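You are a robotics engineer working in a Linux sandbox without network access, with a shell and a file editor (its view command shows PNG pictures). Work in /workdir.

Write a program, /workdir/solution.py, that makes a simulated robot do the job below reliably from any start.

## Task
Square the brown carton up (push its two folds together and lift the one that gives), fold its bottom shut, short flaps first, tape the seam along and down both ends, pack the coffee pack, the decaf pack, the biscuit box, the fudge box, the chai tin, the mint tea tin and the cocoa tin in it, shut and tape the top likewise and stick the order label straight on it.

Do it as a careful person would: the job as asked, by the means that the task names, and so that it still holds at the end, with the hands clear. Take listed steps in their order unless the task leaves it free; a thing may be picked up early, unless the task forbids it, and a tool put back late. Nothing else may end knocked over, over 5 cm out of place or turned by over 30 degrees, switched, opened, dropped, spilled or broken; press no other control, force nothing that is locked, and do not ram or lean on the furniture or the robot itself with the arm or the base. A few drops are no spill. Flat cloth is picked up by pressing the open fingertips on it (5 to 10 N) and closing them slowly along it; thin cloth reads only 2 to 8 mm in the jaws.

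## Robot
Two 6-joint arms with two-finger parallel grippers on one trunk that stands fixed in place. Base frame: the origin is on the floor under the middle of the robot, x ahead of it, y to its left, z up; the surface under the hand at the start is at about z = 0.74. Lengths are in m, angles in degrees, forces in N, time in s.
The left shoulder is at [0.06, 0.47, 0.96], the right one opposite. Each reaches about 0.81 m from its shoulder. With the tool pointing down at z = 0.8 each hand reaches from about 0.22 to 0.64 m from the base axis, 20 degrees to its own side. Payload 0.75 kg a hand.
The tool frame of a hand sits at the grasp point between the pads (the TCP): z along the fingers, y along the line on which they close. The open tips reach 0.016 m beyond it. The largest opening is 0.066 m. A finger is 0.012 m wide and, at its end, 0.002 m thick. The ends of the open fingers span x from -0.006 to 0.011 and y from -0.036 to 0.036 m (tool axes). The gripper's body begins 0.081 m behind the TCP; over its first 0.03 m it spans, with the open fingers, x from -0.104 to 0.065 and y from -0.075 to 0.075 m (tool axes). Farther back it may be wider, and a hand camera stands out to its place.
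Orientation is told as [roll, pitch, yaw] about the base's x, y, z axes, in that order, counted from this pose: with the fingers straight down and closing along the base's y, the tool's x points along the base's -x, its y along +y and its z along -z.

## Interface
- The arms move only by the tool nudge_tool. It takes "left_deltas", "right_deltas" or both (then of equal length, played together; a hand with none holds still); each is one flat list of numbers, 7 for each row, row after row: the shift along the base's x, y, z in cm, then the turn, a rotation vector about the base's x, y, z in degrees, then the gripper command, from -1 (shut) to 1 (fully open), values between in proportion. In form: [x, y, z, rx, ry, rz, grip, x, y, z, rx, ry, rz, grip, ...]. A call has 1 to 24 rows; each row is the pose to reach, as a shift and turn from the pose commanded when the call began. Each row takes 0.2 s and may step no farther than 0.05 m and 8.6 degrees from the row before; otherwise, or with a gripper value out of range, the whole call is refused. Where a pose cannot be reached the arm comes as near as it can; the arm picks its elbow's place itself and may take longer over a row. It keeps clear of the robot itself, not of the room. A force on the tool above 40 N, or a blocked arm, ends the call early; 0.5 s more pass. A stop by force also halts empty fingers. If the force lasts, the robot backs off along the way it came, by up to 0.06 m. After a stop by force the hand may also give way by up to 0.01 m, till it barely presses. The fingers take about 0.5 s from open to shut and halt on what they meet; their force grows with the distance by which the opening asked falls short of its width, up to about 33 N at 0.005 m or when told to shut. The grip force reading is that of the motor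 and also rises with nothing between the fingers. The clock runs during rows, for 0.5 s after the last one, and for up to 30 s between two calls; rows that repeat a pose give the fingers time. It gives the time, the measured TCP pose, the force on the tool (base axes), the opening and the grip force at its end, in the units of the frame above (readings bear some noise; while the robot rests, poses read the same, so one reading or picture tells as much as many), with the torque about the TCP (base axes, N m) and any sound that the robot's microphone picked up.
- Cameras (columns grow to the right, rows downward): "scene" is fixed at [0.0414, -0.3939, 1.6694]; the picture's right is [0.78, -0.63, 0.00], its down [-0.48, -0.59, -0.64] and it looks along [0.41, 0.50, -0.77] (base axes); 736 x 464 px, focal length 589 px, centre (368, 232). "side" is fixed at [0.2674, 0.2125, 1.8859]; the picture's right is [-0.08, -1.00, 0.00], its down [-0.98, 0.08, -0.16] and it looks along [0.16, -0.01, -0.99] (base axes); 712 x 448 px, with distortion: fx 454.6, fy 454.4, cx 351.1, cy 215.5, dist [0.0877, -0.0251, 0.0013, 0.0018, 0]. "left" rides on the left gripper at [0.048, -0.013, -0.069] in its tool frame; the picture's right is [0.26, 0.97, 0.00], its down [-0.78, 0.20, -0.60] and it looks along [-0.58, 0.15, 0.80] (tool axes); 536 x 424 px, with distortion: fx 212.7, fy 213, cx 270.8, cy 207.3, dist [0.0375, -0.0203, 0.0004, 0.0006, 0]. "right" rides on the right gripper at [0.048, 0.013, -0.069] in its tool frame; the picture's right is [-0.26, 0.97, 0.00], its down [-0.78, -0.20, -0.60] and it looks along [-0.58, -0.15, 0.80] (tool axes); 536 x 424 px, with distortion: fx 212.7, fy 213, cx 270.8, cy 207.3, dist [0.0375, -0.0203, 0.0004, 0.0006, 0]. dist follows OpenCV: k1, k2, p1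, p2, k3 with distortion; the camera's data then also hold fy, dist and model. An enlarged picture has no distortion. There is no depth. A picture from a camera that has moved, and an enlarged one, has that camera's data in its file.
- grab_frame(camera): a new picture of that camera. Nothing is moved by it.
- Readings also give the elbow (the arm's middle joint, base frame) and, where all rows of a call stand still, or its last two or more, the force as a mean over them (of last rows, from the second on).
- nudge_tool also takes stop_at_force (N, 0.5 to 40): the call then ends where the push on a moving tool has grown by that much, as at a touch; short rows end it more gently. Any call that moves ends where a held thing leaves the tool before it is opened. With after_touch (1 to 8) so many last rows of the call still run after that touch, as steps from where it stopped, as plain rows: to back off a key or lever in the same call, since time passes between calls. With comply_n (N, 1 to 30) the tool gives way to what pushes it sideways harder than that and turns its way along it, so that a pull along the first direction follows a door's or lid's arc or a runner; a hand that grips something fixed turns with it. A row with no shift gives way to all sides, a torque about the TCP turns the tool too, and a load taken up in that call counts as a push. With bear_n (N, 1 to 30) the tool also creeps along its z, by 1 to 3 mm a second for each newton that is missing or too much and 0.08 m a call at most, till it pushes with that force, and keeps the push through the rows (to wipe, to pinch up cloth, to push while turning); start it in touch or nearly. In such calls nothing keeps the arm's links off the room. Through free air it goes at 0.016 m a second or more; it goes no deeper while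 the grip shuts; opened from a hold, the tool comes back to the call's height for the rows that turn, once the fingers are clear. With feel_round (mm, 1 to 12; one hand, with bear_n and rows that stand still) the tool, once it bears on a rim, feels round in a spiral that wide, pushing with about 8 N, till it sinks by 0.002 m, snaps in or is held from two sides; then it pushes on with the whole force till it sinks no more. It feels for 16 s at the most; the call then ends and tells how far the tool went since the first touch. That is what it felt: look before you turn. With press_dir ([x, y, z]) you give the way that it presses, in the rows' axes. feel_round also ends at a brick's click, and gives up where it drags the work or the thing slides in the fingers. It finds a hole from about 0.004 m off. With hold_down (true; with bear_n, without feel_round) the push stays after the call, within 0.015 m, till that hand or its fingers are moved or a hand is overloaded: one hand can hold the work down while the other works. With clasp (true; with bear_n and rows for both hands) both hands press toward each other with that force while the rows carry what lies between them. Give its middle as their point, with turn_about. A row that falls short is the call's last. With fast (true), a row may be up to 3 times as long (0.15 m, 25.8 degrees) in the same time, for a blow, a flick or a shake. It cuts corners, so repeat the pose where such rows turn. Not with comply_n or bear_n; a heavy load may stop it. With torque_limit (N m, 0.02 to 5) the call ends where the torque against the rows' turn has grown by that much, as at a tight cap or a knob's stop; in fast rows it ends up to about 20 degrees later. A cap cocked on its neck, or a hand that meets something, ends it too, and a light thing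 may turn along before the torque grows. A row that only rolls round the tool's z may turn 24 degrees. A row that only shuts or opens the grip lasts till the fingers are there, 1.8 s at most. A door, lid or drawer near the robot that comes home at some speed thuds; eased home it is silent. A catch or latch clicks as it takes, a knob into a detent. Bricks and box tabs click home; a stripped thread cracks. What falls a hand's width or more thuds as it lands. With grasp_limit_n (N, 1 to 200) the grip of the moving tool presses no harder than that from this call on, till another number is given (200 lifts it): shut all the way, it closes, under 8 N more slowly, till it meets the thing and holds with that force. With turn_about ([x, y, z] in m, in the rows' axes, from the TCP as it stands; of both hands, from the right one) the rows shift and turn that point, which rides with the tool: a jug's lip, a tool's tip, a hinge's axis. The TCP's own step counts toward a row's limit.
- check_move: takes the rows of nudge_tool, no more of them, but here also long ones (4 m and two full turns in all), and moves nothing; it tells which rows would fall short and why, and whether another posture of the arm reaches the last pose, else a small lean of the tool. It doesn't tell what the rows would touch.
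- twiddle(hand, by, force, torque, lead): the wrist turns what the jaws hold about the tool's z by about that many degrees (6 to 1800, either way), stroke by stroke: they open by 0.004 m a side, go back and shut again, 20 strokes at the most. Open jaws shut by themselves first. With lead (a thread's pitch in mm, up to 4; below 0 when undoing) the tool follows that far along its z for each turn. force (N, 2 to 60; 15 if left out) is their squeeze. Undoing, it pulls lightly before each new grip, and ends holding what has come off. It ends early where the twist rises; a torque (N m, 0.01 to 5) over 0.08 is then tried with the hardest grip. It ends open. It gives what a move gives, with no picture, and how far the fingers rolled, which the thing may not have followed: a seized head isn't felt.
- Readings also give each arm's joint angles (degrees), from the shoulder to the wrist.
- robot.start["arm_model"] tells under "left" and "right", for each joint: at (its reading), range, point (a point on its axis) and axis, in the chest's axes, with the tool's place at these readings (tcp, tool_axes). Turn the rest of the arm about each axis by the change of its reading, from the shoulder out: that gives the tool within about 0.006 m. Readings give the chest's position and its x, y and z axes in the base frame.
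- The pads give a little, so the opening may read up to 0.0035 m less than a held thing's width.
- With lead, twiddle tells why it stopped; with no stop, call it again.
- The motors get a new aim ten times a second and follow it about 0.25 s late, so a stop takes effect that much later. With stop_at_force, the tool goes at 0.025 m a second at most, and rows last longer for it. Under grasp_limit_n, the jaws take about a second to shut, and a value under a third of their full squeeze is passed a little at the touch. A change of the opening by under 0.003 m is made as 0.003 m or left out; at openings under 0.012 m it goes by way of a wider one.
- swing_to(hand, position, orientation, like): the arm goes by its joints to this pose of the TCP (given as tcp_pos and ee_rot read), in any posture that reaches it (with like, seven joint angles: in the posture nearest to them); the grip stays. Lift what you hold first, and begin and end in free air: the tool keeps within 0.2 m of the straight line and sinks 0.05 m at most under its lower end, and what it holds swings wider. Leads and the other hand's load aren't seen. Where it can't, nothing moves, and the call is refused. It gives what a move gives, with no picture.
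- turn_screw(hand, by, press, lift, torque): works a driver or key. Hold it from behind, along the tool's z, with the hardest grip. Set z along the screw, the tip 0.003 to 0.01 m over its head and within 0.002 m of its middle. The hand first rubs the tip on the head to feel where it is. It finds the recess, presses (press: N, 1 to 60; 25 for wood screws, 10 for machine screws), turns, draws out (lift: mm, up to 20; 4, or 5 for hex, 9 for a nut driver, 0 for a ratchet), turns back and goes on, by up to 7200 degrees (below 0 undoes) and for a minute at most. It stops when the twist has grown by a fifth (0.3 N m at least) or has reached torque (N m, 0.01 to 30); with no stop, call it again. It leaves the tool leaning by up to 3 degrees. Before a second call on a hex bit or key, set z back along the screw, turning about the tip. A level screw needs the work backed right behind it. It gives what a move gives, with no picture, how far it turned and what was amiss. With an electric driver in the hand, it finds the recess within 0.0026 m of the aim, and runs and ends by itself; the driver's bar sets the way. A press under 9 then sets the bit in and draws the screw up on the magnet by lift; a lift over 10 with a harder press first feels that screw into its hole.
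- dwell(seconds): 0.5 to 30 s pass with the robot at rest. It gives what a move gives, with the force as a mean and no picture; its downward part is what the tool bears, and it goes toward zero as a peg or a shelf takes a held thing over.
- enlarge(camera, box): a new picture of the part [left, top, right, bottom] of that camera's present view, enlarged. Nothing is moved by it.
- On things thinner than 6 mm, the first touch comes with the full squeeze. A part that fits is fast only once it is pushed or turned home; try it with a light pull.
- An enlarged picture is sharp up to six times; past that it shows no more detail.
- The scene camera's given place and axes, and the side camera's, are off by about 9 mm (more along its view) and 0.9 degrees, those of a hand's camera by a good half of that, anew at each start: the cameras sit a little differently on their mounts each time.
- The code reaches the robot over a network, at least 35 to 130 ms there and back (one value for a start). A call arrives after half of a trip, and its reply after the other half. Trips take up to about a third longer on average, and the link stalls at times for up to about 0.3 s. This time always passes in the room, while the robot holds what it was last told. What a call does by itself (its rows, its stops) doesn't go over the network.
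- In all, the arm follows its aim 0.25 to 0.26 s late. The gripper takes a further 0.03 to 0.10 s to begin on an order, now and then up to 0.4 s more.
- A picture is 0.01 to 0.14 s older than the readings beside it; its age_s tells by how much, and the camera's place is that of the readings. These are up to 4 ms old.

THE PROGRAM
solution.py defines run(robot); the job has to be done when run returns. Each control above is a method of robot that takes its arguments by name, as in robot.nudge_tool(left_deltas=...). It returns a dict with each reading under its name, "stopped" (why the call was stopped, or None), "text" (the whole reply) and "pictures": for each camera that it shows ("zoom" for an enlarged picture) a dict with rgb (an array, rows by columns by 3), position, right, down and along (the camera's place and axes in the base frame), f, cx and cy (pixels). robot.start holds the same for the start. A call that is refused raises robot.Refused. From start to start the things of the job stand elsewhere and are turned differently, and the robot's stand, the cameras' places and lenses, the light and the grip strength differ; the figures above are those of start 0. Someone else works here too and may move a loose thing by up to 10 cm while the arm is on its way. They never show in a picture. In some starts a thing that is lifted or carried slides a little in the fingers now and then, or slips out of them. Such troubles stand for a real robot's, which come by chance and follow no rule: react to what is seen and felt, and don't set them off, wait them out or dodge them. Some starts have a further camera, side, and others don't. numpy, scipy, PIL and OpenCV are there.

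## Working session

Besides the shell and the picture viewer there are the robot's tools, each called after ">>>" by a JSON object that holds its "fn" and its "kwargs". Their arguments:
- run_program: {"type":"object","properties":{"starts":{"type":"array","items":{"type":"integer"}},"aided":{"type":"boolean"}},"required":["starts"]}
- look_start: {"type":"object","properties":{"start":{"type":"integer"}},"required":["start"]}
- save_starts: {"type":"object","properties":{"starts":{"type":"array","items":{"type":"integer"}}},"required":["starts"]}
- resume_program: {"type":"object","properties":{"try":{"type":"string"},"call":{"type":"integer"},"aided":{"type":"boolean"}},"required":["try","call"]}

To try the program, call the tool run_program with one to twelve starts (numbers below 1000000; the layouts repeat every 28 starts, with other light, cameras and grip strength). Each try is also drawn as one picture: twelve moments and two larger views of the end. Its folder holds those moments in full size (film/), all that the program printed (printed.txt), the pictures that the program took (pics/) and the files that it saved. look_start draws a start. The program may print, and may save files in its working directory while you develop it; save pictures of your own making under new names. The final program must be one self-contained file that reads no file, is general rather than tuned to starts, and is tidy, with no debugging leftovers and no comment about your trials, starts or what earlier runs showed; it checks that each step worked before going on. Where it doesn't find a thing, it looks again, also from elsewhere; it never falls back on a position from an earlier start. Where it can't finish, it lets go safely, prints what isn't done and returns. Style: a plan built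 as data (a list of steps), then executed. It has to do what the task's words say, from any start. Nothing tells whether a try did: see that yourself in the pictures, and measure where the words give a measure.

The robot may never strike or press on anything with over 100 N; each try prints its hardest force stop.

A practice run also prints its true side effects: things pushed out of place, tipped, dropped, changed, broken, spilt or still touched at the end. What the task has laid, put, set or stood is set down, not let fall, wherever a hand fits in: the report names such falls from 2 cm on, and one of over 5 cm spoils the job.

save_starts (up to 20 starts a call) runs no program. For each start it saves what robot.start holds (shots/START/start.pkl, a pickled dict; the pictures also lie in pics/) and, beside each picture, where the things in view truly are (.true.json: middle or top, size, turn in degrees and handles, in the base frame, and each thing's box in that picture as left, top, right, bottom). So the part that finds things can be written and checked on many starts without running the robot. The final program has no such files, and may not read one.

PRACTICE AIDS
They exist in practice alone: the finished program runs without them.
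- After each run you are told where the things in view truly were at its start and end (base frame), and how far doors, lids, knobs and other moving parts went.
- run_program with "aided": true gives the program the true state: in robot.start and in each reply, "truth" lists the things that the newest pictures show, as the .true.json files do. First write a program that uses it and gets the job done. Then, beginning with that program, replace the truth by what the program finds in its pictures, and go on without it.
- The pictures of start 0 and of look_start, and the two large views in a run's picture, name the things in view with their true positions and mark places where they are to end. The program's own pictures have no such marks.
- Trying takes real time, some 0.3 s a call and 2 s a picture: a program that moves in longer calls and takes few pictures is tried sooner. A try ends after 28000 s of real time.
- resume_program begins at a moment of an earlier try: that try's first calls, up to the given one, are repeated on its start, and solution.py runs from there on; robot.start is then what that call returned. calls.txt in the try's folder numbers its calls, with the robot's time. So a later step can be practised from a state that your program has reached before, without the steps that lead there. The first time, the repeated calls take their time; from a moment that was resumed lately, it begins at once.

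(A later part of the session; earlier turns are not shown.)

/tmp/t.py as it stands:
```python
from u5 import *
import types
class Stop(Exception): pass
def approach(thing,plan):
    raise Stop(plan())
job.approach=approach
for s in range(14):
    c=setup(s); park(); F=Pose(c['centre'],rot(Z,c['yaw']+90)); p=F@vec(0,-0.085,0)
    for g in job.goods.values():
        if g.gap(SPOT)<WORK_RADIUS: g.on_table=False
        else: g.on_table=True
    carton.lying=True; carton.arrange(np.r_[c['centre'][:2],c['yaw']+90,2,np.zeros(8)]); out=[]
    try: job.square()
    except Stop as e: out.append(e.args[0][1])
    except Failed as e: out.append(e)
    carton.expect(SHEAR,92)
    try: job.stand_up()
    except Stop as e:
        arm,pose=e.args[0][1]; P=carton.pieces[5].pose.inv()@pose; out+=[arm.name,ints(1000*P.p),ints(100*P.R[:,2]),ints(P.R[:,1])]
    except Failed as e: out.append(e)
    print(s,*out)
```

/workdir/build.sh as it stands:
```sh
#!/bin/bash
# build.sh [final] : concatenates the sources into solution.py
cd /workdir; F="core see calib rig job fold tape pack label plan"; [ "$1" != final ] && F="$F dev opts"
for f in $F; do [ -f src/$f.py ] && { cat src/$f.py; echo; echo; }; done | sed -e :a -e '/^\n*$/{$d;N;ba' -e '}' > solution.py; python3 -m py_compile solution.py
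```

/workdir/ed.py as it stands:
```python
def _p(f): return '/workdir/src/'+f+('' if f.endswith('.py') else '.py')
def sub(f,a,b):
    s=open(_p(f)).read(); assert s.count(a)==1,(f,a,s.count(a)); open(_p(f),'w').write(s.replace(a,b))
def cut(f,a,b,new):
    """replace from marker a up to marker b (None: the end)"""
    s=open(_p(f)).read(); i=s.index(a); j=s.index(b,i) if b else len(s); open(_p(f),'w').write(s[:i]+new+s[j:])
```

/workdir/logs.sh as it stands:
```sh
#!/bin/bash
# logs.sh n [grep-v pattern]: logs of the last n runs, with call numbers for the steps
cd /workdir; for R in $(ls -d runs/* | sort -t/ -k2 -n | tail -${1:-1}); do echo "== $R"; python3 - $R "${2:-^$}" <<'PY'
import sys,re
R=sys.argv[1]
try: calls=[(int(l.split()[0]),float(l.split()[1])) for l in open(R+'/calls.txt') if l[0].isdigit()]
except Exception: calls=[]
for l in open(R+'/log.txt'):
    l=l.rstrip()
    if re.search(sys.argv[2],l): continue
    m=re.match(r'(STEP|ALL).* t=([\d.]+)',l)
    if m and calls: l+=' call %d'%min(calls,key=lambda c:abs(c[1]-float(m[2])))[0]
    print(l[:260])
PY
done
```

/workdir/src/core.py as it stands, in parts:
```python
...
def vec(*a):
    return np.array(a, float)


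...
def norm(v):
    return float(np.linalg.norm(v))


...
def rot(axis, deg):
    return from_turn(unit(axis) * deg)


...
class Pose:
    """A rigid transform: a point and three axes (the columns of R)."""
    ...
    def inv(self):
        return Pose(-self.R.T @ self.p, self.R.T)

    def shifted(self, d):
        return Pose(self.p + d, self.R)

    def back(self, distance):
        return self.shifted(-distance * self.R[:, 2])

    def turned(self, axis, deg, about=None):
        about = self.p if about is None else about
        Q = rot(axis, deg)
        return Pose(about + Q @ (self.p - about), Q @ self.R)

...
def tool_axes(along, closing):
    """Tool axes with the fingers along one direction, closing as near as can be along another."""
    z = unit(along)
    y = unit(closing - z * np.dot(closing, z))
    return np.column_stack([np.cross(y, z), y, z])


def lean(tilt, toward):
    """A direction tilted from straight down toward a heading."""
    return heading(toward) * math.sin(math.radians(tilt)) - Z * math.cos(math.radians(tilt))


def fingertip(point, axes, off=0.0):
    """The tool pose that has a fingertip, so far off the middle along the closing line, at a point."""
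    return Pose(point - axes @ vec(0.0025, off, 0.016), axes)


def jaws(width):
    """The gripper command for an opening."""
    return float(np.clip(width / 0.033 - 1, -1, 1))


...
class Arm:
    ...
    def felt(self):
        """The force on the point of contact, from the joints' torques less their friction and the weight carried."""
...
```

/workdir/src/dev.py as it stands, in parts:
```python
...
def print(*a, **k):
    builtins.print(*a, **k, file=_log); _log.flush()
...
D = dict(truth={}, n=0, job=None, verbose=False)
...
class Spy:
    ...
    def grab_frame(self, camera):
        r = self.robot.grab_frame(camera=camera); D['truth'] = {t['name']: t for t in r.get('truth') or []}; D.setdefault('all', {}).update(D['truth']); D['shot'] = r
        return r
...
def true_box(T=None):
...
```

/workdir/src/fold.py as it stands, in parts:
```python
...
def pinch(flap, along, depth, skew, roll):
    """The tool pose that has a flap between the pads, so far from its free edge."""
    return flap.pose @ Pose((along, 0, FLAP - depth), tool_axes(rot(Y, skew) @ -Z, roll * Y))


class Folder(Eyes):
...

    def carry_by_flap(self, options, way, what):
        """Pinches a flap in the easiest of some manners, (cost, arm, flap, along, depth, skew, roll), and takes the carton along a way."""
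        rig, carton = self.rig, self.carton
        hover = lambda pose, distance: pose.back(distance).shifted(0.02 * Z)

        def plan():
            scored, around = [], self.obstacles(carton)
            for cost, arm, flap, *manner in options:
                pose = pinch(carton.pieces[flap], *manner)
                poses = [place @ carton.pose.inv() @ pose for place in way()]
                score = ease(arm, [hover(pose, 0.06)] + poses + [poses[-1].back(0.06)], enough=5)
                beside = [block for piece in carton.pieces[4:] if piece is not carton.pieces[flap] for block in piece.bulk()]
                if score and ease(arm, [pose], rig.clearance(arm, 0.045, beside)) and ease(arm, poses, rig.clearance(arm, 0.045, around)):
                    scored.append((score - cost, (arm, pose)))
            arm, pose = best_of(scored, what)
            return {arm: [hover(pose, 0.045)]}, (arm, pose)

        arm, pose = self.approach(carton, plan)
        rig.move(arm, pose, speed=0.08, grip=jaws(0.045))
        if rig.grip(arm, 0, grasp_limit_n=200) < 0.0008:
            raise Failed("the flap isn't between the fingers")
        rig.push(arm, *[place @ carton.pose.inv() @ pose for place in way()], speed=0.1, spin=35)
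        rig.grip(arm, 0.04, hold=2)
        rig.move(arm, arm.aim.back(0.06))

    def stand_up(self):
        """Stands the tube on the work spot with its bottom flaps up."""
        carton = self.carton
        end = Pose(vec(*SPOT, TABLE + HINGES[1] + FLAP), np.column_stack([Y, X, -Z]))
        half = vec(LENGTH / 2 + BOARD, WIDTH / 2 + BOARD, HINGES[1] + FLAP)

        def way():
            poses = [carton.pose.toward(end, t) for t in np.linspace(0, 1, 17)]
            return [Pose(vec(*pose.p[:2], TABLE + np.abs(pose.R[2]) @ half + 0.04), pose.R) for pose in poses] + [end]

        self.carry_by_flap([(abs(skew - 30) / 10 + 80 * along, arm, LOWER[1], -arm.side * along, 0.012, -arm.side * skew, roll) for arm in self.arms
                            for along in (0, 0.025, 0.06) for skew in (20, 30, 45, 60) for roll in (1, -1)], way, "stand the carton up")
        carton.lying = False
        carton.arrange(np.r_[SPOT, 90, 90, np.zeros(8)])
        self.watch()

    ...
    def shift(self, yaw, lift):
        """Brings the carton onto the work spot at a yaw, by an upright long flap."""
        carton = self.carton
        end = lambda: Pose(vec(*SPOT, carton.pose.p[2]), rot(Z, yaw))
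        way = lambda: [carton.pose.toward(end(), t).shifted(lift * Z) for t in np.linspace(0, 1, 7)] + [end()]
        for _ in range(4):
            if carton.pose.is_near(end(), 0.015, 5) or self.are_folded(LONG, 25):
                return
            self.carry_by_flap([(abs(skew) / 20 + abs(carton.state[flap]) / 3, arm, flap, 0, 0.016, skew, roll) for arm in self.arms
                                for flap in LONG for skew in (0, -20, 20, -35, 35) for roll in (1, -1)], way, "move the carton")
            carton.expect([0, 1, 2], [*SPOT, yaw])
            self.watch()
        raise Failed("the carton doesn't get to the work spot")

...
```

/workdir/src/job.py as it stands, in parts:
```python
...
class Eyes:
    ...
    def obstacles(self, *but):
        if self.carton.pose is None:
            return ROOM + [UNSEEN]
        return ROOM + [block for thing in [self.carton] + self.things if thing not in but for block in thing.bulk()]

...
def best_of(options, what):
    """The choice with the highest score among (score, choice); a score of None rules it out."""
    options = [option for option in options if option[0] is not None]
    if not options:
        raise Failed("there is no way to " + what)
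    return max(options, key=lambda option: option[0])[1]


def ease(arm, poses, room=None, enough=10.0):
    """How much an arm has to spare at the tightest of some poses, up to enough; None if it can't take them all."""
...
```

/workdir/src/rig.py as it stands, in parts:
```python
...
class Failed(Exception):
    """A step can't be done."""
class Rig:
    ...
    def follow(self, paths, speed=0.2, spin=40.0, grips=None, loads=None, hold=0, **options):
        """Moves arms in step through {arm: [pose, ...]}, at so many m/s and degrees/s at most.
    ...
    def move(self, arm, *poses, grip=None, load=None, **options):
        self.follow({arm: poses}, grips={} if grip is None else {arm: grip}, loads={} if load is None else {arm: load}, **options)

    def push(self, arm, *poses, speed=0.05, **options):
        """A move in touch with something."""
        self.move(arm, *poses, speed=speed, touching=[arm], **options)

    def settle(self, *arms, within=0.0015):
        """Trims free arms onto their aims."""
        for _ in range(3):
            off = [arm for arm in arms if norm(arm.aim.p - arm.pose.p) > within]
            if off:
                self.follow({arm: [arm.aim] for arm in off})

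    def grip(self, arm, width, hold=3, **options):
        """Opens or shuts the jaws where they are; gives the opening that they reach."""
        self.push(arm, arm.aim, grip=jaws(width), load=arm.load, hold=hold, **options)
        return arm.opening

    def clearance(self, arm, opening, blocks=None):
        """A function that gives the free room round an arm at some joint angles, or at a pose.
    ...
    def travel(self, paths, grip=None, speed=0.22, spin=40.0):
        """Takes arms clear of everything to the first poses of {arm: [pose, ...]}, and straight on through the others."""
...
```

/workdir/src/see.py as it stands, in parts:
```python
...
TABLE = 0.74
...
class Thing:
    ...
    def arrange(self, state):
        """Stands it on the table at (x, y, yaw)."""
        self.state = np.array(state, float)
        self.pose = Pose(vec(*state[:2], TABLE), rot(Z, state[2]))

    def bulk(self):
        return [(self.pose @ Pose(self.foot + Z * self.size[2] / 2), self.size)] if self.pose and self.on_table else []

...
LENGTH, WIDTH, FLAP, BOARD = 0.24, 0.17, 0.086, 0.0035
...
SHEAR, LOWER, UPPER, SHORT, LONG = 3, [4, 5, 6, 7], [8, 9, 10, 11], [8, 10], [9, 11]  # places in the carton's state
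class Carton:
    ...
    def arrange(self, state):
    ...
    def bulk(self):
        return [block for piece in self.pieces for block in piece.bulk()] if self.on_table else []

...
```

```bash
cd /workdir; cat > /tmp/e.py <<'E'
from ed import *
cut('fold','    def carry_by_flap(','        rig.grip(arm, 0.04, hold=2)','''    def carry_by_flap(self, options, way, what):
        """Pinches a flap in the easiest of some manners and takes the carton along a way.

        A manner is (cost, arm, flap, how far the pinch may bend it at first, along, depth, skew, roll).
        """
        rig, carton = self.rig, self.carton
        hover = lambda pose, distance: pose.back(distance).shifted(0.02 * Z)

        def plan():
            scored, around = [], self.obstacles(carton)
            for cost, arm, number, bend, *manner in options:
                flap = carton.pieces[number]
                pose = pinch(flap, *manner)
                first = pose.turned(flap.pose.R[:, 0], bend)
                poses = [place @ carton.pose.inv() @ pose for place in way()]
                score = ease(arm, [hover(first, 0.06), first] + poses + [poses[-1].back(0.06)], enough=4)
                beside = [block for piece in carton.pieces[4:] if piece is not flap for block in piece.bulk()]
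                if score and ease(arm, [first], rig.clearance(arm, 0.045, beside)) and ease(arm, poses, rig.clearance(arm, 0.045, around)):
                    scored.append((score - cost, (arm, first, pose)))
            arm, first, _ = choice = best_of(scored, what)
            return {arm: [hover(first, 0.045)]}, choice

        arm, first, pose = self.approach(carton, plan)
        rig.move(arm, first, speed=0.08, grip=jaws(0.045))
        if rig.grip(arm, 0, grasp_limit_n=200) < 0.0008:
            raise Failed("the flap isn't between the fingers")
        rig.push(arm, *[place @ carton.pose.inv() @ pose for place in way()], speed=0.1, spin=35)
''')
cut('fold','        self.carry_by_flap([(abs(skew - 30)','        carton.lying = False','''        self.carry_by_flap([(abs(skew - 30) / 10 + 80 * along - bend / 4, arm, LOWER[1], bend, -arm.side * along, 0.012, -arm.side * skew, roll)
                            for arm, bend, along, skew, roll in product(self.arms, (0, -8, -14), (0, 0.025, 0.06), (30, 45), (1, -1))],
                           way, "stand the carton up")
''')
sub('fold','arm, flap, 0, 0.016, skew, roll) for arm in self.arms','arm, flap, 0, 0, 0.016, skew, roll) for arm in self.arms')
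E
./py /tmp/e.py && ./build.sh && sed -i 's/arm,pose=e.args\[0\]\[1\]/arm,pose,_=e.args[0][1]/' /tmp/t.py && ./py /tmp/t.py
```

```text
0 (2, 0, 15) right (0,0,74) (-50,0,-87) (0,-1,0)
1 (2, 0.03, 15) right (0,0,74) (-50,0,-87) (0,-1,0)
2 (2, 0.03, 15) right (0,0,74) (-50,0,-87) (0,-1,0)
3 (2, 0, 8) right (0,0,74) (-50,-21,-84) (0,-1,0)
4 (2, 0, 15) right (0,0,74) (-50,0,-87) (0,-1,0)
5 (2, 0, 15) right (0,0,74) (-50,0,-87) (0,-1,0)
6 (2, 0, 15) right (0,0,74) (-50,0,-87) (0,-1,0)
7 (2, 0, 15) right (0,0,74) (-50,0,-87) (0,-1,0)
8 (2, 0, 15) right (0,0,74) (-50,-21,-84) (0,-1,0)
9 (2, -0.03, 15) right (0,0,74) (-50,0,-87) (0,-1,0)
10 (2, 0, 15) right (0,0,74) (-50,0,-87) (0,-1,0)
11 (2, 0, 15) right (0,0,74) (-50,0,-87) (0,-1,0)
12 (2, 0, 15) right (0,0,74) (-50,0,-87) (0,-1,0)
13 (2, 0, 15) right (0,0,74) (-50,0,-87) (0,-1,0)
```

>>> {"fn": "run_program", "kwargs": {"starts": [2,3,8,1], "aided": true}}

```text
start 2: the program ran to its end; ended at 101 s after 70 calls; force stops 0; side effects: none; picture: runs/128_start2/film.png
truly, at the start (base frame, m): brown carton middle [0.438, -0.018, 0.742], turned -89.0 degrees; coffee pack middle [0.412, 0.181, 0.757], turned 102.0 degrees; brown carton inside top [0.394, -0.018, 0.828], turned -89.0 degrees; decaf pack middle [0.637, 0.222, 0.757], turned 70.0 degrees; biscuit box middle [0.528, 0.225, 0.755], turned -124.0 degrees; fudge box middle [0.63, 0.378, 0.754], turned -68.0 degrees; chai tin middle [0.314, 0.175, 0.758], turned 170.0 degrees; mint tea tin middle [0.36, 0.369, 0.758], turned 5.0 degrees; cocoa tin middle [0.479, 0.333, 0.758], turned -6.0 degrees; order label middle [0.686, -0.296, 0.815], turned -106.0 degrees; brown carton left bottom flap middle [0.348, 0.017, 0.749], turned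 to 0.0 degrees (shut 90.0, open 0.0); brown carton front bottom flap middle [0.344, -0.019, 0.742], turned to 0.0 degrees (shut 90.0, open 0.0); brown carton left wall middle [0.438, 0.018, 0.749], turned to 2.0 degrees (shut 90.0, open 0.0); brown carton back bottom flap middle [0.346, -0.188, 0.752], turned to 0.0 degrees (shut 90.0, open 0.0); brown carton back wall middle [0.44, -0.187, 0.752], turned to 178.0 degrees (shut 90.0, open 0.0); brown carton left top flap middle [0.528, 0.019, 0.749], turned to 0.0 degrees (shut 90.0, open 0.0)
truly, at the end (base frame, m): brown carton middle [0.441, -0.029, 0.742], turned -92.0 degrees; coffee pack middle [0.412, 0.181, 0.757], turned 102.0 degrees; brown carton inside top [0.397, -0.027, 0.828], turned -92.0 degrees; decaf pack middle [0.637, 0.222, 0.757], turned 70.0 degrees; biscuit box middle [0.528, 0.225, 0.755], turned -124.0 degrees; fudge box middle [0.63, 0.378, 0.754], turned -68.0 degrees; chai tin middle [0.314, 0.175, 0.758], turned 170.0 degrees; mint tea tin middle [0.36, 0.369, 0.758], turned 5.0 degrees; cocoa tin middle [0.479, 0.333, 0.758], turned -6.0 degrees; order label middle [0.686, -0.296, 0.815], turned -106.0 degrees; brown carton left wall middle [0.442, 0.007, 0.749], turned to 2.0 degrees (shut 90.0, open 0.0); brown carton back wall middle [0.436, -0.198, 0.752], turned to 178.0 degrees (shut 90.0, open 0.0); brown carton left bottom flap middle [0.353, 0.009, 0.749], turned to 0.0 degrees (shut 90.0, open 0.0); red tape gun middle [0.414, -0.439, 0.769], turned 6.0 degrees; brown carton left top flap middle [0.532, 0.004, 0.749], turned to 0.0 degrees (shut 90.0, open 0.0); brown carton back bottom flap middle [0.343, -0.196, 0.752], turned to 0.0 degrees (shut 90.0, open 0.0)
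truly, parts that move: brown carton left bottom flap turns from 90 (shut) to 0 (open) degrees: 0 at the start, 0 to 0 on the way, 0 at the end; brown carton front bottom flap turns from 90 (shut) to 0 (open) degrees: 0 at the start, 0 to 0 on the way, 0 at the end; brown carton left wall turns from 90 (shut) to 0 (open) degrees: 2 at the start, 2 to 2.1 on the way, 2 at the end; brown carton back bottom flap turns from 90 (shut) to 0 (open) degrees: 0 at the start, 0 to 0 on the way, 0 at the end; brown carton back wall turns from 90 (shut) to 0 (open) degrees: 178 at the start, 178 to 178 on the way, 178 at the end; brown carton left top flap turns from 90 (shut) to 0 (open) degrees: 0 at the start, 0 to 0 on the way, 0 at the end; brown carton front top flap turns from 90 (shut) to 0 (open) degrees: 0 at the start, 0 to 0 on the way, 0 at the end; brown carton back top flap turns from 90 (shut) to 0 (open) degrees: 0 at the start, 0 to 0 on the way, 0 at the end

start 3: the program ran to its end; ended at 148 s after 95 calls; force stops 0; side effects: tp carton back is still touched; picture: runs/128_start3/film.png
truly, at the start (base frame, m): brown carton middle [0.382, -0.042, 0.742], turned -93.0 degrees; coffee pack middle [0.33, 0.193, 0.757], turned 96.0 degrees; brown carton inside top [0.338, -0.04, 0.828], turned -93.0 degrees; decaf pack middle [0.42, 0.185, 0.757], turned 114.0 degrees; biscuit box middle [0.516, 0.173, 0.755], turned -90.0 degrees; fudge box middle [0.572, 0.002, 0.754], turned -92.0 degrees; chai tin middle [0.589, 0.359, 0.758], turned 19.0 degrees; mint tea tin middle [0.331, 0.407, 0.758], turned -38.0 degrees; cocoa tin middle [0.508, 0.296, 0.758], turned 43.0 degrees; order label middle [0.7, -0.373, 0.815], turned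 -84.0 degrees; brown carton left wall middle [0.384, -0.007, 0.749], turned to 2.0 degrees (shut 90.0, open 0.0); brown carton front bottom flap middle [0.288, -0.038, 0.742], turned to 0.0 degrees (shut 90.0, open 0.0); brown carton left bottom flap middle [0.294, -0.003, 0.749], turned to 0.0 degrees (shut 90.0, open 0.0); brown carton back wall middle [0.374, -0.212, 0.752], turned to 178.0 degrees (shut 90.0, open 0.0); brown carton back bottom flap middle [0.28, -0.208, 0.752], turned to 0.0 degrees (shut 90.0, open 0.0); brown carton left top flap middle [0.474, -0.012, 0.749], turned to 0.0 degrees (shut 90.0, open 0.0)
truly, at the end (base frame, m): brown carton middle [0.374, -0.079, 0.745], turned -89.0 degrees; coffee pack middle [0.33, 0.193, 0.757], turned 96.0 degrees; brown carton inside top [0.329, -0.082, 0.832], turned -89.0 degrees; decaf pack middle [0.42, 0.185, 0.757], turned 114.0 degrees; biscuit box middle [0.516, 0.173, 0.755], turned -90.0 degrees; fudge box middle [0.59, -0.229, 0.754], turned -120.0 degrees; chai tin middle [0.589, 0.359, 0.758], turned 19.0 degrees; mint tea tin middle [0.331, 0.407, 0.758], turned -38.0 degrees; cocoa tin middle [0.508, 0.296, 0.758], turned 43.0 degrees; order label middle [0.7, -0.373, 0.815], turned -84.0 degrees; brown carton back wall middle [0.377, -0.249, 0.75], turned to 178.0 degrees (shut 90.0, open 0.0); brown carton back bottom flap middle [0.283, -0.251, 0.75], turned to 0.1 degrees (shut 90.0, open 0.0); brown carton left wall middle [0.373, -0.044, 0.753], turned to 2.0 degrees (shut 90.0, open 0.0); brown carton back top flap middle [0.471, -0.247, 0.75], turned to 0.1 degrees (shut 90.0, open 0.0); brown carton left top flap middle [0.463, -0.042, 0.753], turned to 0.0 degrees (shut 90.0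, open 0.0); red tape gun middle [0.414, -0.476, 0.769], turned 10.0 degrees
truly, parts that move: brown carton left wall turns from 90 (shut) to 0 (open) degrees: 2 at the start, 2 to 2.1 on the way, 2 at the end; brown carton front bottom flap turns from 90 (shut) to 0 (open) degrees: 0 at the start, 0 to 0 on the way, 0 at the end; brown carton left bottom flap turns from 90 (shut) to 0 (open) degrees: 0 at the start, 0 to 0 on the way, 0 at the end; brown carton back wall turns from 90 (shut) to 0 (open) degrees: 178 at the start, 178 to 178 on the way, 178 at the end; brown carton back bottom flap turns from 90 (shut) to 0 (open) degrees: 0 at the start, 0 to 0.1 on the way, 0.1 at the end; brown carton left top flap turns from 90 (shut) to 0 (open) degrees: 0 at the start, 0 to 0 on the way, 0 at the end; brown carton front top flap turns from 90 (shut) to 0 (open) degrees: 0 at the start, 0 to 0 on the way, 0 at the end; brown carton back top flap turns from 90 (shut) to 0 (open) degrees: 0 at the start, 0 to 0.1 on the way, 0.1 at the end

start 8: the program ran to its end; ended at 136 s after 79 calls; force stops 0; side effects: none; picture: runs/128_start8/film.png
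truly, at the start (base frame, m): brown carton middle [0.364, 0.062, 0.742], turned -87.0 degrees; coffee pack middle [0.424, 0.532, 0.757], turned 76.0 degrees; brown carton inside top [0.319, 0.059, 0.828], turned -87.0 degrees; decaf pack middle [0.366, 0.347, 0.757], turned -56.0 degrees; biscuit box middle [0.618, 0.391, 0.755], turned 51.0 degrees; fudge box middle [0.477, 0.355, 0.754], turned 113.0 degrees; chai tin middle [0.338, 0.448, 0.758], turned 178.0 degrees; mint tea tin middle [0.64, 0.121, 0.758], turned 126.0 degrees; cocoa tin middle [0.471, 0.25, 0.758], turned 167.0 degrees; order label middle [0.641, -0.274, 0.815], turned -75.0 degrees; brown carton back wall middle [0.374, -0.108, 0.752], turned to 178.0 degrees (shut 90.0, open 0.0); brown carton left wall middle [0.362, 0.097, 0.749], turned to 2.0 degrees (shut 90.0, open 0.0); brown carton front bottom flap middle [0.27, 0.056, 0.742], turned to 0.0 degrees (shut 90.0, open 0.0); brown carton left bottom flap middle [0.272, 0.092, 0.749], turned to 0.0 degrees (shut 90.0, open 0.0); brown carton back bottom flap middle [0.28, -0.113, 0.752], turned to 0.0 degrees (shut 90.0, open 0.0); brown carton front top flap middle [0.458, 0.067, 0.742], turned to 0.0 degrees (shut 90.0, open 0.0)
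truly, at the end (base frame, m): brown carton middle [0.304, -0.039, 0.876], turned -89.0 degrees; coffee pack middle [0.424, 0.532, 0.757], turned 76.0 degrees; brown carton inside top [0.39, -0.038, 0.921], turned -89.0 degrees; decaf pack middle [0.366, 0.347, 0.757], turned -56.0 degrees; biscuit box middle [0.618, 0.391, 0.755], turned 51.0 degrees; fudge box middle [0.477, 0.355, 0.754], turned 113.0 degrees; chai tin middle [0.338, 0.448, 0.758], turned 178.0 degrees; mint tea tin middle [0.64, 0.121, 0.758], turned 126.0 degrees; cocoa tin middle [0.472, 0.254, 0.758], turned 170.0 degrees; order label middle [0.641, -0.274, 0.815], turned -75.0 degrees; brown carton right bottom flap middle [0.393, -0.12, 0.922], turned to 92.2 degrees (shut 90.0, open 0.0); brown carton left bottom flap middle [0.388, 0.038, 0.92], turned to 94.2 degrees (shut 90.0, open 0.0); brown carton left wall middle [0.389, 0.081, 0.876], turned to 88.1 degrees (shut 90.0, open 0.0); brown carton right wall middle [0.392, -0.163, 0.876], turned to 88.1 degrees (shut 90.0, open 0.0); brown carton front bottom flap middle [0.304, -0.039, 0.97], turned to 0.6 degrees (shut 90.0, open 0.0); brown carton back bottom flap middle [0.477, -0.043, 0.97], turned to 0.2 degrees (shut 90.0, open 0.0)
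truly, parts that move: brown carton back wall turns from 90 (shut) to 0 (open) degrees: 178 at the start, 45 to 178 on the way, 91.9 at the end; brown carton left wall turns from 90 (shut) to 0 (open) degrees: 2 at the start, 2 to 135 on the way, 88.1 at the end; brown carton front bottom flap turns from 90 (shut) to 0 (open) degrees: 0 at the start, 0 to 0.6 on the way, 0.6 at the end; brown carton left bottom flap turns from 90 (shut) to 0 (open) degrees: 0 at the start, 0 to 155.4 on the way, 94.2 at the end; brown carton back bottom flap turns from 90 (shut) to 0 (open) degrees: 0 at the start, -1.8 to 1.1 on the way, 0.2 at the end; brown carton front top flap turns from 90 (shut) to 0 (open) degrees: 0 at the start, 0 to 0 on the way, 0 at the end; brown carton back top flap turns from 90 (shut) to 0 (open) degrees: 0 at the start, 0 to 0 on the way, -0 at the end; brown carton left top flap turns from 90 (shut) to 0 (open) degrees: 0 at the start, 0 to 1 on the way, 1 at the end

start 1: the program ran to its end; ended at 136 s after 75 calls; force stops 0; side effects: none; picture: runs/128_start1/film.png
truly, at the start (base frame, m): brown carton middle [0.408, 0.033, 0.742], turned -78.0 degrees; coffee pack middle [0.328, 0.335, 0.757], turned 0.0 degrees; brown carton inside top [0.365, 0.023, 0.828], turned -78.0 degrees; decaf pack middle [0.347, 0.465, 0.757], turned 122.0 degrees; biscuit box middle [0.499, 0.283, 0.755], turned 96.0 degrees; fudge box middle [0.666, 0.375, 0.754], turned 103.0 degrees; chai tin middle [0.64, 0.279, 0.758], turned -71.0 degrees; mint tea tin middle [0.449, 0.468, 0.758], turned 162.0 degrees; cocoa tin middle [0.361, 0.208, 0.758], turned -166.0 degrees; order label middle [0.73, -0.256, 0.815], turned -62.0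 degrees; brown carton front bottom flap middle [0.316, 0.013, 0.742], turned to 0.0 degrees (shut 90.0, open 0.0); brown carton back bottom flap middle [0.352, -0.153, 0.752], turned to 0.0 degrees (shut 90.0, open 0.0); brown carton left bottom flap middle [0.313, 0.048, 0.749], turned to 0.0 degrees (shut 90.0, open 0.0); brown carton back wall middle [0.443, -0.133, 0.752], turned to 178.0 degrees (shut 90.0, open 0.0); brown carton left wall middle [0.401, 0.067, 0.749], turned to 2.0 degrees (shut 90.0, open 0.0); brown carton front top flap middle [0.5, 0.052, 0.742], turned to 0.0 degrees (shut 90.0, open 0.0)
truly, at the end (base frame, m): brown carton middle [0.302, -0.042, 0.876], turned -91.0 degrees; coffee pack middle [0.328, 0.335, 0.757], turned 0.0 degrees; brown carton inside top [0.389, -0.043, 0.921], turned -91.0 degrees; decaf pack middle [0.347, 0.465, 0.757], turned 122.0 degrees; biscuit box middle [0.499, 0.283, 0.755], turned 96.0 degrees; fudge box middle [0.666, 0.375, 0.754], turned 103.0 degrees; chai tin middle [0.64, 0.279, 0.758], turned -71.0 degrees; mint tea tin middle [0.449, 0.468, 0.758], turned 162.0 degrees; cocoa tin middle [0.361, 0.21, 0.758], turned -168.0 degrees; order label middle [0.73, -0.256, 0.815], turned -62.0 degrees; brown carton left bottom flap middle [0.389, 0.034, 0.921], turned to 93.4 degrees (shut 90.0, open 0.0); brown carton right bottom flap middle [0.389, -0.124, 0.922], turned to 91.9 degrees (shut 90.0, open 0.0); brown carton left wall middle [0.39, 0.077, 0.876], turned to 88.4 degrees (shut 90.0, open 0.0); brown carton right wall middle [0.387, -0.167, 0.876], turned to 88.4 degrees (shut 90.0, open 0.0); brown carton front bottom flap middle [0.302, -0.042, 0.97], turned to 0.4 degrees (shut 90.0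, open 0.0); brown carton back bottom flap middle [0.476, -0.048, 0.97], turned to -0.4 degrees (shut 90.0, open 0.0)
truly, parts that move: brown carton front bottom flap turns from 90 (shut) to 0 (open) degrees: 0 at the start, 0 to 0.4 on the way, 0.4 at the end; brown carton back bottom flap turns from 90 (shut) to 0 (open) degrees: 0 at the start, -0.4 to 1.2 on the way, -0.4 at the end; brown carton left bottom flap turns from 90 (shut) to 0 (open) degrees: 0 at the start, 0 to 154.1 on the way, 93.4 at the end; brown carton back wall turns from 90 (shut) to 0 (open) degrees: 178 at the start, 45 to 178 on the way, 91.6 at the end; brown carton left wall turns from 90 (shut) to 0 (open) degrees: 2 at the start, 2 to 135 on the way, 88.4 at the end; brown carton front top flap turns from 90 (shut) to 0 (open) degrees: 0 at the start, 0 to 0 on the way, 0 at the end; brown carton back top flap turns from 90 (shut) to 0 (open) degrees: 0 at the start, 0 to 0.2 on the way, 0.2 at the end; brown carton left top flap turns from 90 (shut) to 0 (open) degrees: 0 at the start, 0 to 0 on the way, -0 at the end
```

```bash
cd /workdir; ./logs.sh 4 'confirm True|pick_out True|check t=|set down|lifted'
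```

```text
== runs/128_start1
STEP 0.0 survey  t=0.0 call 1
    tape(0,2,0) orde(-1,1,-90) coff(0,1,0) deca(0,2,0) bisc(0,2,-1) fudg(1,2,0) chai(1,2,-1) mint(2,2,1) coco(0,2,0) est (426,-48,747) y11 sh2 U(0,0,0,0) | err(0,2,0) -0.6 up(10,2,0) phi2
STEP 1.0 make_room  t=29.8 call 22
STEP 2.0 square  t=29.8 call 22
     t=51.3 l(415,139,821) F(-3,2,-1) r(468,-261,824) F(7,4,1) 436.8
     t=52.2 l(419,139,824) F(-3,2,5) r(466,-258,821) F(-5,-3,-2) 433.2
     t=53.8 l(415,170,821) F(0,0,8) r(466,-258,821) F(-4,-3,0) 431.8
     t=55.1 l(411,171,745) F(4,-3,-6) r(467,-260,751) F(6,3,-6) 434.3
     t=55.9 l(411,171,745) F(3,-2,-6) r(467,-259,749) F(-1,0,-4) 433.5
     t=56.7 l(412,171,744) F(-4,2,-1) r(467,-258,749) F(0,0,-4) 432.9
     t=57.8 l(412,171,744) F(-4,3,-1) r(468,-258,741) F(-9,-5,14) 432.6
     t=59.0 l(412,170,744) F(-2,3,-1) r(467,-258,749) F(1,-1,0) 432.4
     t=59.8 l(412,170,744) F(-3,1,-1) r(469,-259,753) F(7,3,-5) 432.9
     t=60.5 l(412,170,744) F(-2,1,-2) r(469,-259,752) F(3,2,-5) 433.1
     t=61.3 l(413,170,744) F(-2,2,-2) r(468,-259,752) F(-2,-1,-1) 433.1
     t=62.5 l(413,168,740) F(-9,7,6) r(467,-248,751) F(-1,-1,-5) 419.3
     t=64.5 l(414,166,740) F(-10,21,8) r(465,-242,751) F(3,-14,-4) 411.3
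     t=66.6 l(414,166,740) F(-10,17,6) r(461,-222,829) F(-2,-13,5) 401.1
     t=71.2 l(414,173,805) F(2,2,1) r(428,-48,911) F(0,-1,5) 245.0
     t=72.8 l(388,307,870) F(3,2,-2) r(427,-46,911) F(2,0,3) 358.0
     t=75.2 l(386,307,870) F(3,1,-2) r(411,34,867) F(-2,-6,8) 274.4
     t=86.3 l(385,307,871) F(0,3,-1) r(437,-89,915) F(3,2,3) 401.7
     t=87.3 l(385,307,871) F(-1,2,-1) r(433,-131,956) F(5,3,0) 449.1
     t=89.4 l(414,256,1090) F(-2,1,-4) r(420,-228,1056) F(-1,-1,0) 505.8
   watch t=89 m0.99 q0.83 n2 est (412,15,829) y10 sh92 U(0,0,0,0) | err(0,1,0) -0.1 up(10,2,0) phi92
STEP 3.0 stand_up  t=89.4 call 47
   watch t=113 m0.99 q0.91 n2 est (388,-45,877) y89 sh90 U(-1,1,5,0) | err(-1,0,1) -0.5 up(0,0,-10) phi89
STEP 4.0 shift 90 t=112.8 call 59
STEP 4.1 fold_short 150 t=112.8 call 59
   watch t=135 m0.96 q0.97 n2 est (388,-43,877) y90 sh91 U(92,0,92,1) | err(0,2,1) 0.2 up(0,0,-10) phi88 lB=93 rB=92
STEP 5.0 stop t=135.1 call 71
== runs/128_start2
STEP 0.0 survey  t=0.0 call 1
    tape(-2,0,0) orde(-2,0,90) coff(-4,0,0) deca(-4,1,0) bisc(-4,1,1) fudg(-5,2,0) chai(-5,0,1) mint(-5,0,-1) coco(-5,1,0) est (435,-102,747) y1 sh2 U(0,0,0,0) | err(-4,1,0) 0.0 up(10,0,0) phi2
STEP 1.0 make_room  t=29.7 call 22
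STEP 2.0 square  t=29.7 call 22
     t=51.4 l(459,83,818) F(-4,3,0) r(437,-320,826) F(6,2,0) 436.8
     t=52.1 l(463,84,822) F(-7,6,2) r(436,-318,822) F(-1,0,-5) 435.1
     t=52.9 l(464,84,823) F(-8,6,2) r(438,-317,820) F(0,-1,-4) 434.0
     t=54.5 l(464,117,819) F(-4,4,4) r(438,-317,820) F(-1,0,-4) 434.2
     t=55.8 l(462,118,746) F(3,-2,-5) r(436,-316,750) F(5,2,-8) 435.7
     t=56.6 l(463,116,745) F(-6,5,3) r(436,-316,750) F(4,2,-8) 433.2
     t=57.8 l(463,116,744) F(-7,5,2) r(434,-317,742) F(-11,-7,15) 433.4
     t=58.9 l(464,116,744) F(-7,4,3) r(437,-316,750) F(-3,-1,4) 432.2
     t=59.7 l(464,115,744) F(-7,4,3) r(439,-316,752) F(4,1,1) 432.3
     t=60.6 l(464,115,744) F(-6,4,3) r(437,-316,752) F(0,1,3) 432.8
     t=61.8 l(463,114,741) F(-13,13,11) r(440,-306,753) F(1,1,-7) 420.3
     t=63.7 l(464,112,741) F(-8,22,13) r(437,-299,753) F(0,-13,-5) 411.2
     t=65.9 l(464,112,741) F(-5,17,13) r(440,-291,828) F(-5,-18,5) 412.8
     t=68.1 l(465,111,741) F(-11,23,11) r(436,-299,753) F(5,-11,-9) 411.1
     t=69.9 l(462,111,742) F(9,-8,0) r(438,-315,750) F(4,1,-1) 426.4
   FAILED t=69.9 | l p(464,113,757) e(-1,-5,0) r0.5 F(8,-8,-1) o0.0 | r p(436,-287,775) e(0,2,1) r0.2 F(4,2,-5) o66.0
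    est (435,-102,747) y1 sh2 U(0,0,0,0) | err(-4,-3,-1) 1.0 up(10,0,0) phi2
square the carton up: the fold doesn't give
     t=71.8 l(463,78,749) F(5,-5,1) r(439,-321,750) F(5,0,-1) 431.9
     t=73.2 l(464,90,819) F(-2,0,3) r(438,-319,750) F(3,0,0) 447.6
     t=74.5 l(464,90,820) F(0,0,3) r(438,-319,751) F(4,0,0) 447.9
     t=75.9 l(465,90,820) F(0,1,2) r(425,-329,827) F(2,-1,-1) 453.2
     t=78.5 l(431,116,1091) F(-1,1,1) r(404,-385,1037) F(1,0,0) 528.2
   watch t=78 m0.97 q0.98 n2 est (435,-116,746) y-1 sh2 U(0,0,0,0) | err(-3,0,-1) 0.2 up(10,0,0) phi2
   recovered t=78
STEP 2.1 check false t=78.5 call 48
STEP 2.0 square  t=78.5 call 48
     t=81.4 l(430,71,827) F(2,-4,-6) r(427,-332,818) F(6,2,-10) 435.2
     t=82.2 l(439,70,824) F(-7,7,2) r(431,-331,820) F(-5,-1,-2) 433.3
     t=83.7 l(441,101,819) F(-4,4,4) r(431,-330,820) F(-5,-2,-1) 431.6
     t=85.1 l(440,103,744) F(1,-2,-5) r(430,-327,752) F(5,4,-7) 429.6
     t=85.9 l(440,101,745) F(-7,6,2) r(430,-328,750) F(0,1,-4) 429.3
     t=86.8 l(440,101,745) F(-6,5,1) r(431,-332,749) F(-4,1,-5) 433.3
     t=87.8 l(440,101,745) F(-6,6,2) r(431,-332,749) F(1,1,7) 432.7
     t=89.0 l(440,101,745) F(-5,5,1) r(432,-332,742) F(-4,-2,10) 432.8
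     t=90.4 l(440,100,745) F(-5,4,2) r(430,-332,753) F(-3,0,6) 433.0
     t=91.2 l(440,100,745) F(-5,4,1) r(429,-332,754) F(4,3,-1) 432.1
     t=92.0 l(440,100,745) F(-5,3,1) r(431,-331,755) F(-5,-2,6) 431.8
     t=93.2 l(439,97,741) F(-11,11,8) r(431,-319,754) F(-2,-1,-4) 416.8
     t=95.2 l(439,96,741) F(-9,23,6) r(430,-314,754) F(0,-13,-4) 410.7
     t=97.3 l(440,96,741) F(-9,19,8) r(436,-306,829) F(-4,-18,5) 412.1
     t=99.5 l(440,95,742) F(-7,21,8) r(431,-315,754) F(6,-11,-10) 410.5
     t=101.3 l(439,96,742) F(6,-7,-2) r(431,-331,750) F(6,3,-10) 426.9
   FAILED t=101.3 | l p(441,98,757) e(-1,-6,0) r0.6 F(4,-5,-2) o0.0 | r p(430,-304,775) e(1,-1,1) r0.3 F(1,1,2) o66.0
    est (435,-116,746) y-1 sh2 U(0,0,0,0) | err(-4,-2,-1) 0.5 up(10,0,0) phi2
quit: the fold doesn't give
== runs/128_start3
STEP 0.0 survey  t=0.0 call 1
    tape(1,2,1) orde(4,1,90) coff(0,1,0) deca(1,1,0) bisc(1,1,0) fudg(1,0,1) chai(1,1,-1) mint(0,1,1) coco(0,1,1) est (378,-126,747) y-3 sh2 U(0,0,0,0) | err(0,1,0) -0.1 up(10,-1,0) phi2
STEP 1.0 make_room  t=30.2 call 22
   turn fudge box (573,2,-91)
   turned t=71 (597,-1,68)
   spare place fudge box (590,-225,60)
STEP 2.0 square  t=98.2 call 54
     t=101.2 l(389,62,828) F(3,-2,-6) r(368,-339,830) F(6,3,-6) 434.5
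     t=102.0 l(386,57,826) F(-6,6,2) r(367,-341,821) F(-7,-2,4) 431.5
     t=103.6 l(388,90,819) F(-4,5,3) r(367,-341,821) F(-5,-2,5) 431.2
     t=105.0 l(385,91,743) F(1,-3,-5) r(368,-342,750) F(4,1,-7) 433.3
     t=105.8 l(390,90,744) F(-5,6,1) r(368,-342,749) F(4,1,-7) 432.6
     t=107.0 l(390,90,744) F(-4,7,1) r(368,-342,741) F(-8,-8,17) 433.1
     t=108.2 l(390,91,744) F(-5,5,1) r(368,-341,751) F(-3,-1,4) 432.1
     t=109.4 l(388,88,741) F(-8,10,7) r(367,-330,751) F(0,0,-7) 418.7
     t=111.4 l(389,86,741) F(-5,20,4) r(368,-322,752) F(1,-11,-8) 409.1
     t=113.6 l(390,86,741) F(-2,13,4) r(373,-315,828) F(-4,-18,3) 410.5
     t=115.8 l(390,85,741) F(-4,17,2) r(368,-323,753) F(4,-8,-10) 408.9
     t=117.7 l(389,90,741) F(6,-9,-4) r(369,-341,750) F(6,2,-2) 432.5
   FAILED t=117.7 | l p(391,93,757) e(-1,0,-1) r0.4 F(5,-7,-4) o0.0 | r p(370,-314,775) e(1,-1,1) r0.4 F(6,2,-4) o66.1
    est (378,-126,747) y-3 sh2 U(0,0,0,0) | err(2,-2,-1) -0.8 up(10,0,0) phi2
square the carton up: the fold doesn't give
     t=119.6 l(387,57,749) F(7,-7,-1) r(368,-342,750) F(5,3,-1) 432.2
     t=121.0 l(390,66,824) F(-1,2,3) r(368,-342,750) F(4,1,0) 445.9
     t=122.4 l(390,65,825) F(-1,1,3) r(368,-342,750) F(4,2,0) 445.6
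     t=123.8 l(390,65,826) F(0,0,4) r(359,-352,828) F(-3,-3,4) 451.1
     t=126.3 l(367,92,1089) F(-3,2,0) r(347,-409,1035) F(1,-1,-1) 528.3
   watch t=126 m0.96 q0.98 n2 est (377,-137,747) y-2 sh2 U(0,0,0,0) | err(1,1,0) 0.0 up(10,0,0) phi2
   recovered t=126
STEP 2.1 check false t=126.3 call 75
STEP 2.0 square  t=126.3 call 75
     t=129.2 l(382,50,824) F(1,-2,-6) r(367,-352,820) F(4,2,-12) 434.3
     t=130.8 l(383,83,817) F(-2,1,-9) r(367,-352,819) F(4,2,-10) 436.0
     t=132.4 l(382,81,746) F(0,-2,-6) r(367,-353,753) F(5,2,-8) 435.0
     t=133.2 l(387,82,744) F(-6,8,3) r(368,-351,749) F(-1,1,-3) 433.0
     t=134.0 l(386,80,744) F(0,0,-1) r(371,-352,751) F(2,2,0) 433.0
     t=134.8 l(385,79,744) F(5,-5,-2) r(368,-351,750) F(-3,0,8) 430.4
     t=136.0 l(385,79,744) F(5,-6,-1) r(370,-352,741) F(-6,-3,15) 431.1
     t=137.2 l(385,79,744) F(2,-4,-2) r(367,-352,751) F(-3,-1,2) 432.2
     t=138.0 l(385,79,744) F(3,-2,0) r(369,-352,754) F(-4,-2,4) 431.9
     t=139.2 l(384,76,741) F(-8,8,6) r(369,-340,752) F(-2,0,-6) 416.6
     t=141.2 l(382,72,742) F(-4,17,3) r(372,-337,753) F(1,-14,-9) 409.0
     t=143.4 l(386,75,741) F(-4,17,7) r(375,-325,831) F(-4,-18,3) 410.0
     t=145.7 l(355,44,744) F(-4,5,2) r(365,-317,757) F(3,1,-6) 361.7
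     t=147.5 l(384,80,741) F(7,-8,-2) r(369,-352,751) F(5,2,-7) 431.8
   FAILED t=147.5 | l p(387,82,757) e(-1,0,-1) r0.6 F(6,-7,-4) o0.0 | r p(370,-324,775) e(0,0,1) r0.5 F(2,1,3) o66.1
    est (377,-137,747) y-2 sh2 U(0,0,0,0) | err(1,27,-1) -3.3 up(10,0,0) phi2
quit: the fold doesn't give
== runs/128_start8
STEP 0.0 survey  t=0.0 call 1
    tape(-2,-2,0) orde(-2,-3,-90) coff(-1,2,0) deca(-2,2,0) bisc(1,2,0) fudg(0,2,0) chai(-1,3,0) mint(0,-1,1) coco(0,2,-1) est (367,-22,747) y3 sh2 U(0,0,0,0) | err(-2,1,0) -0.5 up(10,1,0) phi2
STEP 1.0 make_room  t=29.4 call 22
STEP 2.0 square  t=29.4 call 22
     t=50.8 l(356,164,822) F(1,-2,-7) r(377,-237,827) F(5,3,-1) 434.4
     t=51.8 l(357,162,823) F(1,-1,6) r(378,-235,823) F(-1,1,-5) 431.1
     t=52.5 l(357,162,823) F(0,-2,6) r(377,-236,821) F(-3,-3,-1) 431.7
     t=54.1 l(357,194,820) F(3,-2,4) r(377,-236,821) F(-3,-2,-1) 430.7
     t=55.4 l(355,196,747) F(3,-1,-6) r(375,-238,750) F(3,3,-10) 435.0
     t=56.2 l(358,194,745) F(-1,0,-2) r(379,-237,750) F(2,2,-6) 432.0
     t=57.0 l(354,195,743) F(4,-2,-8) r(378,-237,750) F(6,5,-13) 433.1
     t=57.7 l(355,195,745) F(1,0,3) r(378,-237,749) F(7,5,-13) 432.7
     t=58.9 l(355,195,745) F(0,-1,3) r(375,-236,742) F(-5,-6,13) 431.0
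     t=60.0 l(356,194,746) F(2,-1,2) r(376,-236,751) F(-3,-2,6) 430.1
     t=60.8 l(356,194,746) F(1,0,4) r(379,-235,753) F(3,2,4) 429.8
     t=61.5 l(356,194,746) F(1,-1,3) r(375,-239,751) F(1,1,-2) 433.6
     t=62.3 l(356,194,746) F(1,-1,3) r(378,-236,752) F(-2,0,6) 430.6
     t=63.5 l(357,189,742) F(-4,3,0) r(379,-225,753) F(-2,-2,-3) 414.6
     t=65.4 l(356,188,741) F(-5,18,3) r(379,-223,753) F(-6,-19,3) 412.2
     t=67.6 l(359,191,741) F(-4,14,2) r(378,-202,830) F(-6,-16,10) 403.1
     t=72.2 l(356,194,808) F(1,1,2) r(366,-21,910) F(1,1,3) 238.6
     t=73.8 l(352,335,872) F(-2,2,-1) r(366,-21,910) F(2,4,2) 357.9
     t=76.1 l(352,335,873) F(0,1,-2) r(367,64,870) F(-2,-4,9) 271.9
     t=87.3 l(353,335,874) F(0,1,-1) r(367,-62,915) F(0,0,7) 400.0
     t=88.2 l(353,335,874) F(0,1,-1) r(360,-103,955) F(3,2,1) 445.7
     t=90.3 l(355,275,1102) F(-1,0,-3) r(352,-207,1048) F(-1,-2,0) 505.4
   watch t=90 m0.99 q0.78 n2 est (363,35,829) y3 sh92 U(0,0,0,0) | err(-1,-2,0) 0.1 up(10,0,0) phi92
STEP 3.0 stand_up  t=90.3 call 49
   watch t=112 m0.99 q0.93 n2 est (387,-43,877) y91 sh90 U(1,1,7,0) | err(-2,-3,1) 0.8 up(0,0,-10) phi89
STEP 4.0 shift 90 t=112.3 call 62
STEP 4.1 fold_short 150 t=112.3 call 62
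   watch t=135 m0.95 q0.97 n2 est (389,-43,877) y91 sh92 U(92,0,92,1) | err(-1,-2,1) 0.3 up(0,0,-10) phi88 lB=94 rB=92
STEP 5.0 stop t=135.2 call 75
```

```bash
cd /workdir; cat > src/opts.py <<'E'
STOP=None; MOST_FAILS=0; D["verbose"]=0
def experiment(job):
    self=job; rig, left, right, carton = self.rig, self.left, self.right, self.carton
    base = lambda: Pose(vec(*carton.state[:2], TABLE), rot(Z, carton.state[2]))
    across=base().R[:,1]
    def fence(ln,z,out=0): return base() @ fingertip(vec(0, 0.124+out, z), tool_axes(lean(ln, -90), Y))
    def straddle(shear,z,out=0,fw=8):
        fold = vec(0, -0.117-out, z-0.0059) - WIDTH * rot(X, -shear) @ Y
        return base() @ fingertip(fold, rot(X, 15) @ tool_axes(lean(fw, 0), Y), -0.033)
    tips=lambda:(left.pose@vec(0.0025,0,0.016),right.pose@vec(0.0025,-0.033,0.016))
    def phi():
        rig.robot.grab_frame('side' if 'side' in rig.robot.start['pictures'] else 'scene'); b=true_box(); return b[1] if b else -1
    rig.travel({left:[fence(8,0.075,0.008)],right:[straddle(2,0.08,0.013)]})
    rig.grip(left,0,grasp_limit_n=200)
    for ln,zl,zr in CASES:
        rig.follow({left:[fence(ln,0.008,0.008)],right:[straddle(2,0.01,0.013)]},speed=0.1); rig.settle(left,right)
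        rig.follow({left:[fence(ln,-0.002,0.008)],right:[straddle(2,-0.002,0.013)]},speed=0.03,touching=self.arms,loads={left:-2*Z,right:-2*Z})
        bl,br=(t[2]-TABLE for t in tips())
        rig.follow({left:[fence(ln,bl+zl,0.008)],right:[straddle(2,br+zr,0.013)]},speed=0.03); rig.settle(left,right,within=0.0007)
        rig.follow({left:[fence(ln,bl+zl)],right:[straddle(2,br+zr)]},speed=0.03,touching=self.arms)
        go=lambda s,f: rig.follow({left:[fence(ln,bl+zl)],right:[straddle(s,br+zr)]},speed=0.05,touching=self.arms,loads={left:-0.85*f*across,right:f*across})
        go(2,7); out='lean %d zl %.1f zr %.1f bias %.1f %.1f got %.1f %.1f:'%(ln,zl*1e3,zr*1e3,bl*1e3,br*1e3,(tips()[0][2]-TABLE-bl)*1e3,(tips()[1][2]-TABLE-br)*1e3)
        for f in (7,11,15,19,24):
            go(7,f); p=phi(); out+=' [%d: F%.0f d%.1f phi%.1f]'%(f,-right.felt()@across,1e3*norm(tips()[0]-tips()[1]),p)
            if p>3.5: break
        print(out)
        go(2,5); rig.follow({left:[fence(ln,bl+zl,0.008)],right:[straddle(2,br+zr,0.013)]},speed=0.05,touching=self.arms)
        rig.robot.grab_frame('scene'); b=true_box(); carton.arrange(carton.state+np.r_[(b[0].p-carton.pose.p)[:2]*vec(0,1),np.zeros(10)]); print('    after phi %.1f'%b[1])
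CASES=[(8,0,0.011),(8,0,0.0085),(25,0,0.0085),(25,0.003,0.0085),(25,0.003,0.011),(25,0.003,0.007),(35,0,0.0085)]
E
./build.sh
```

```text
(no output)
```

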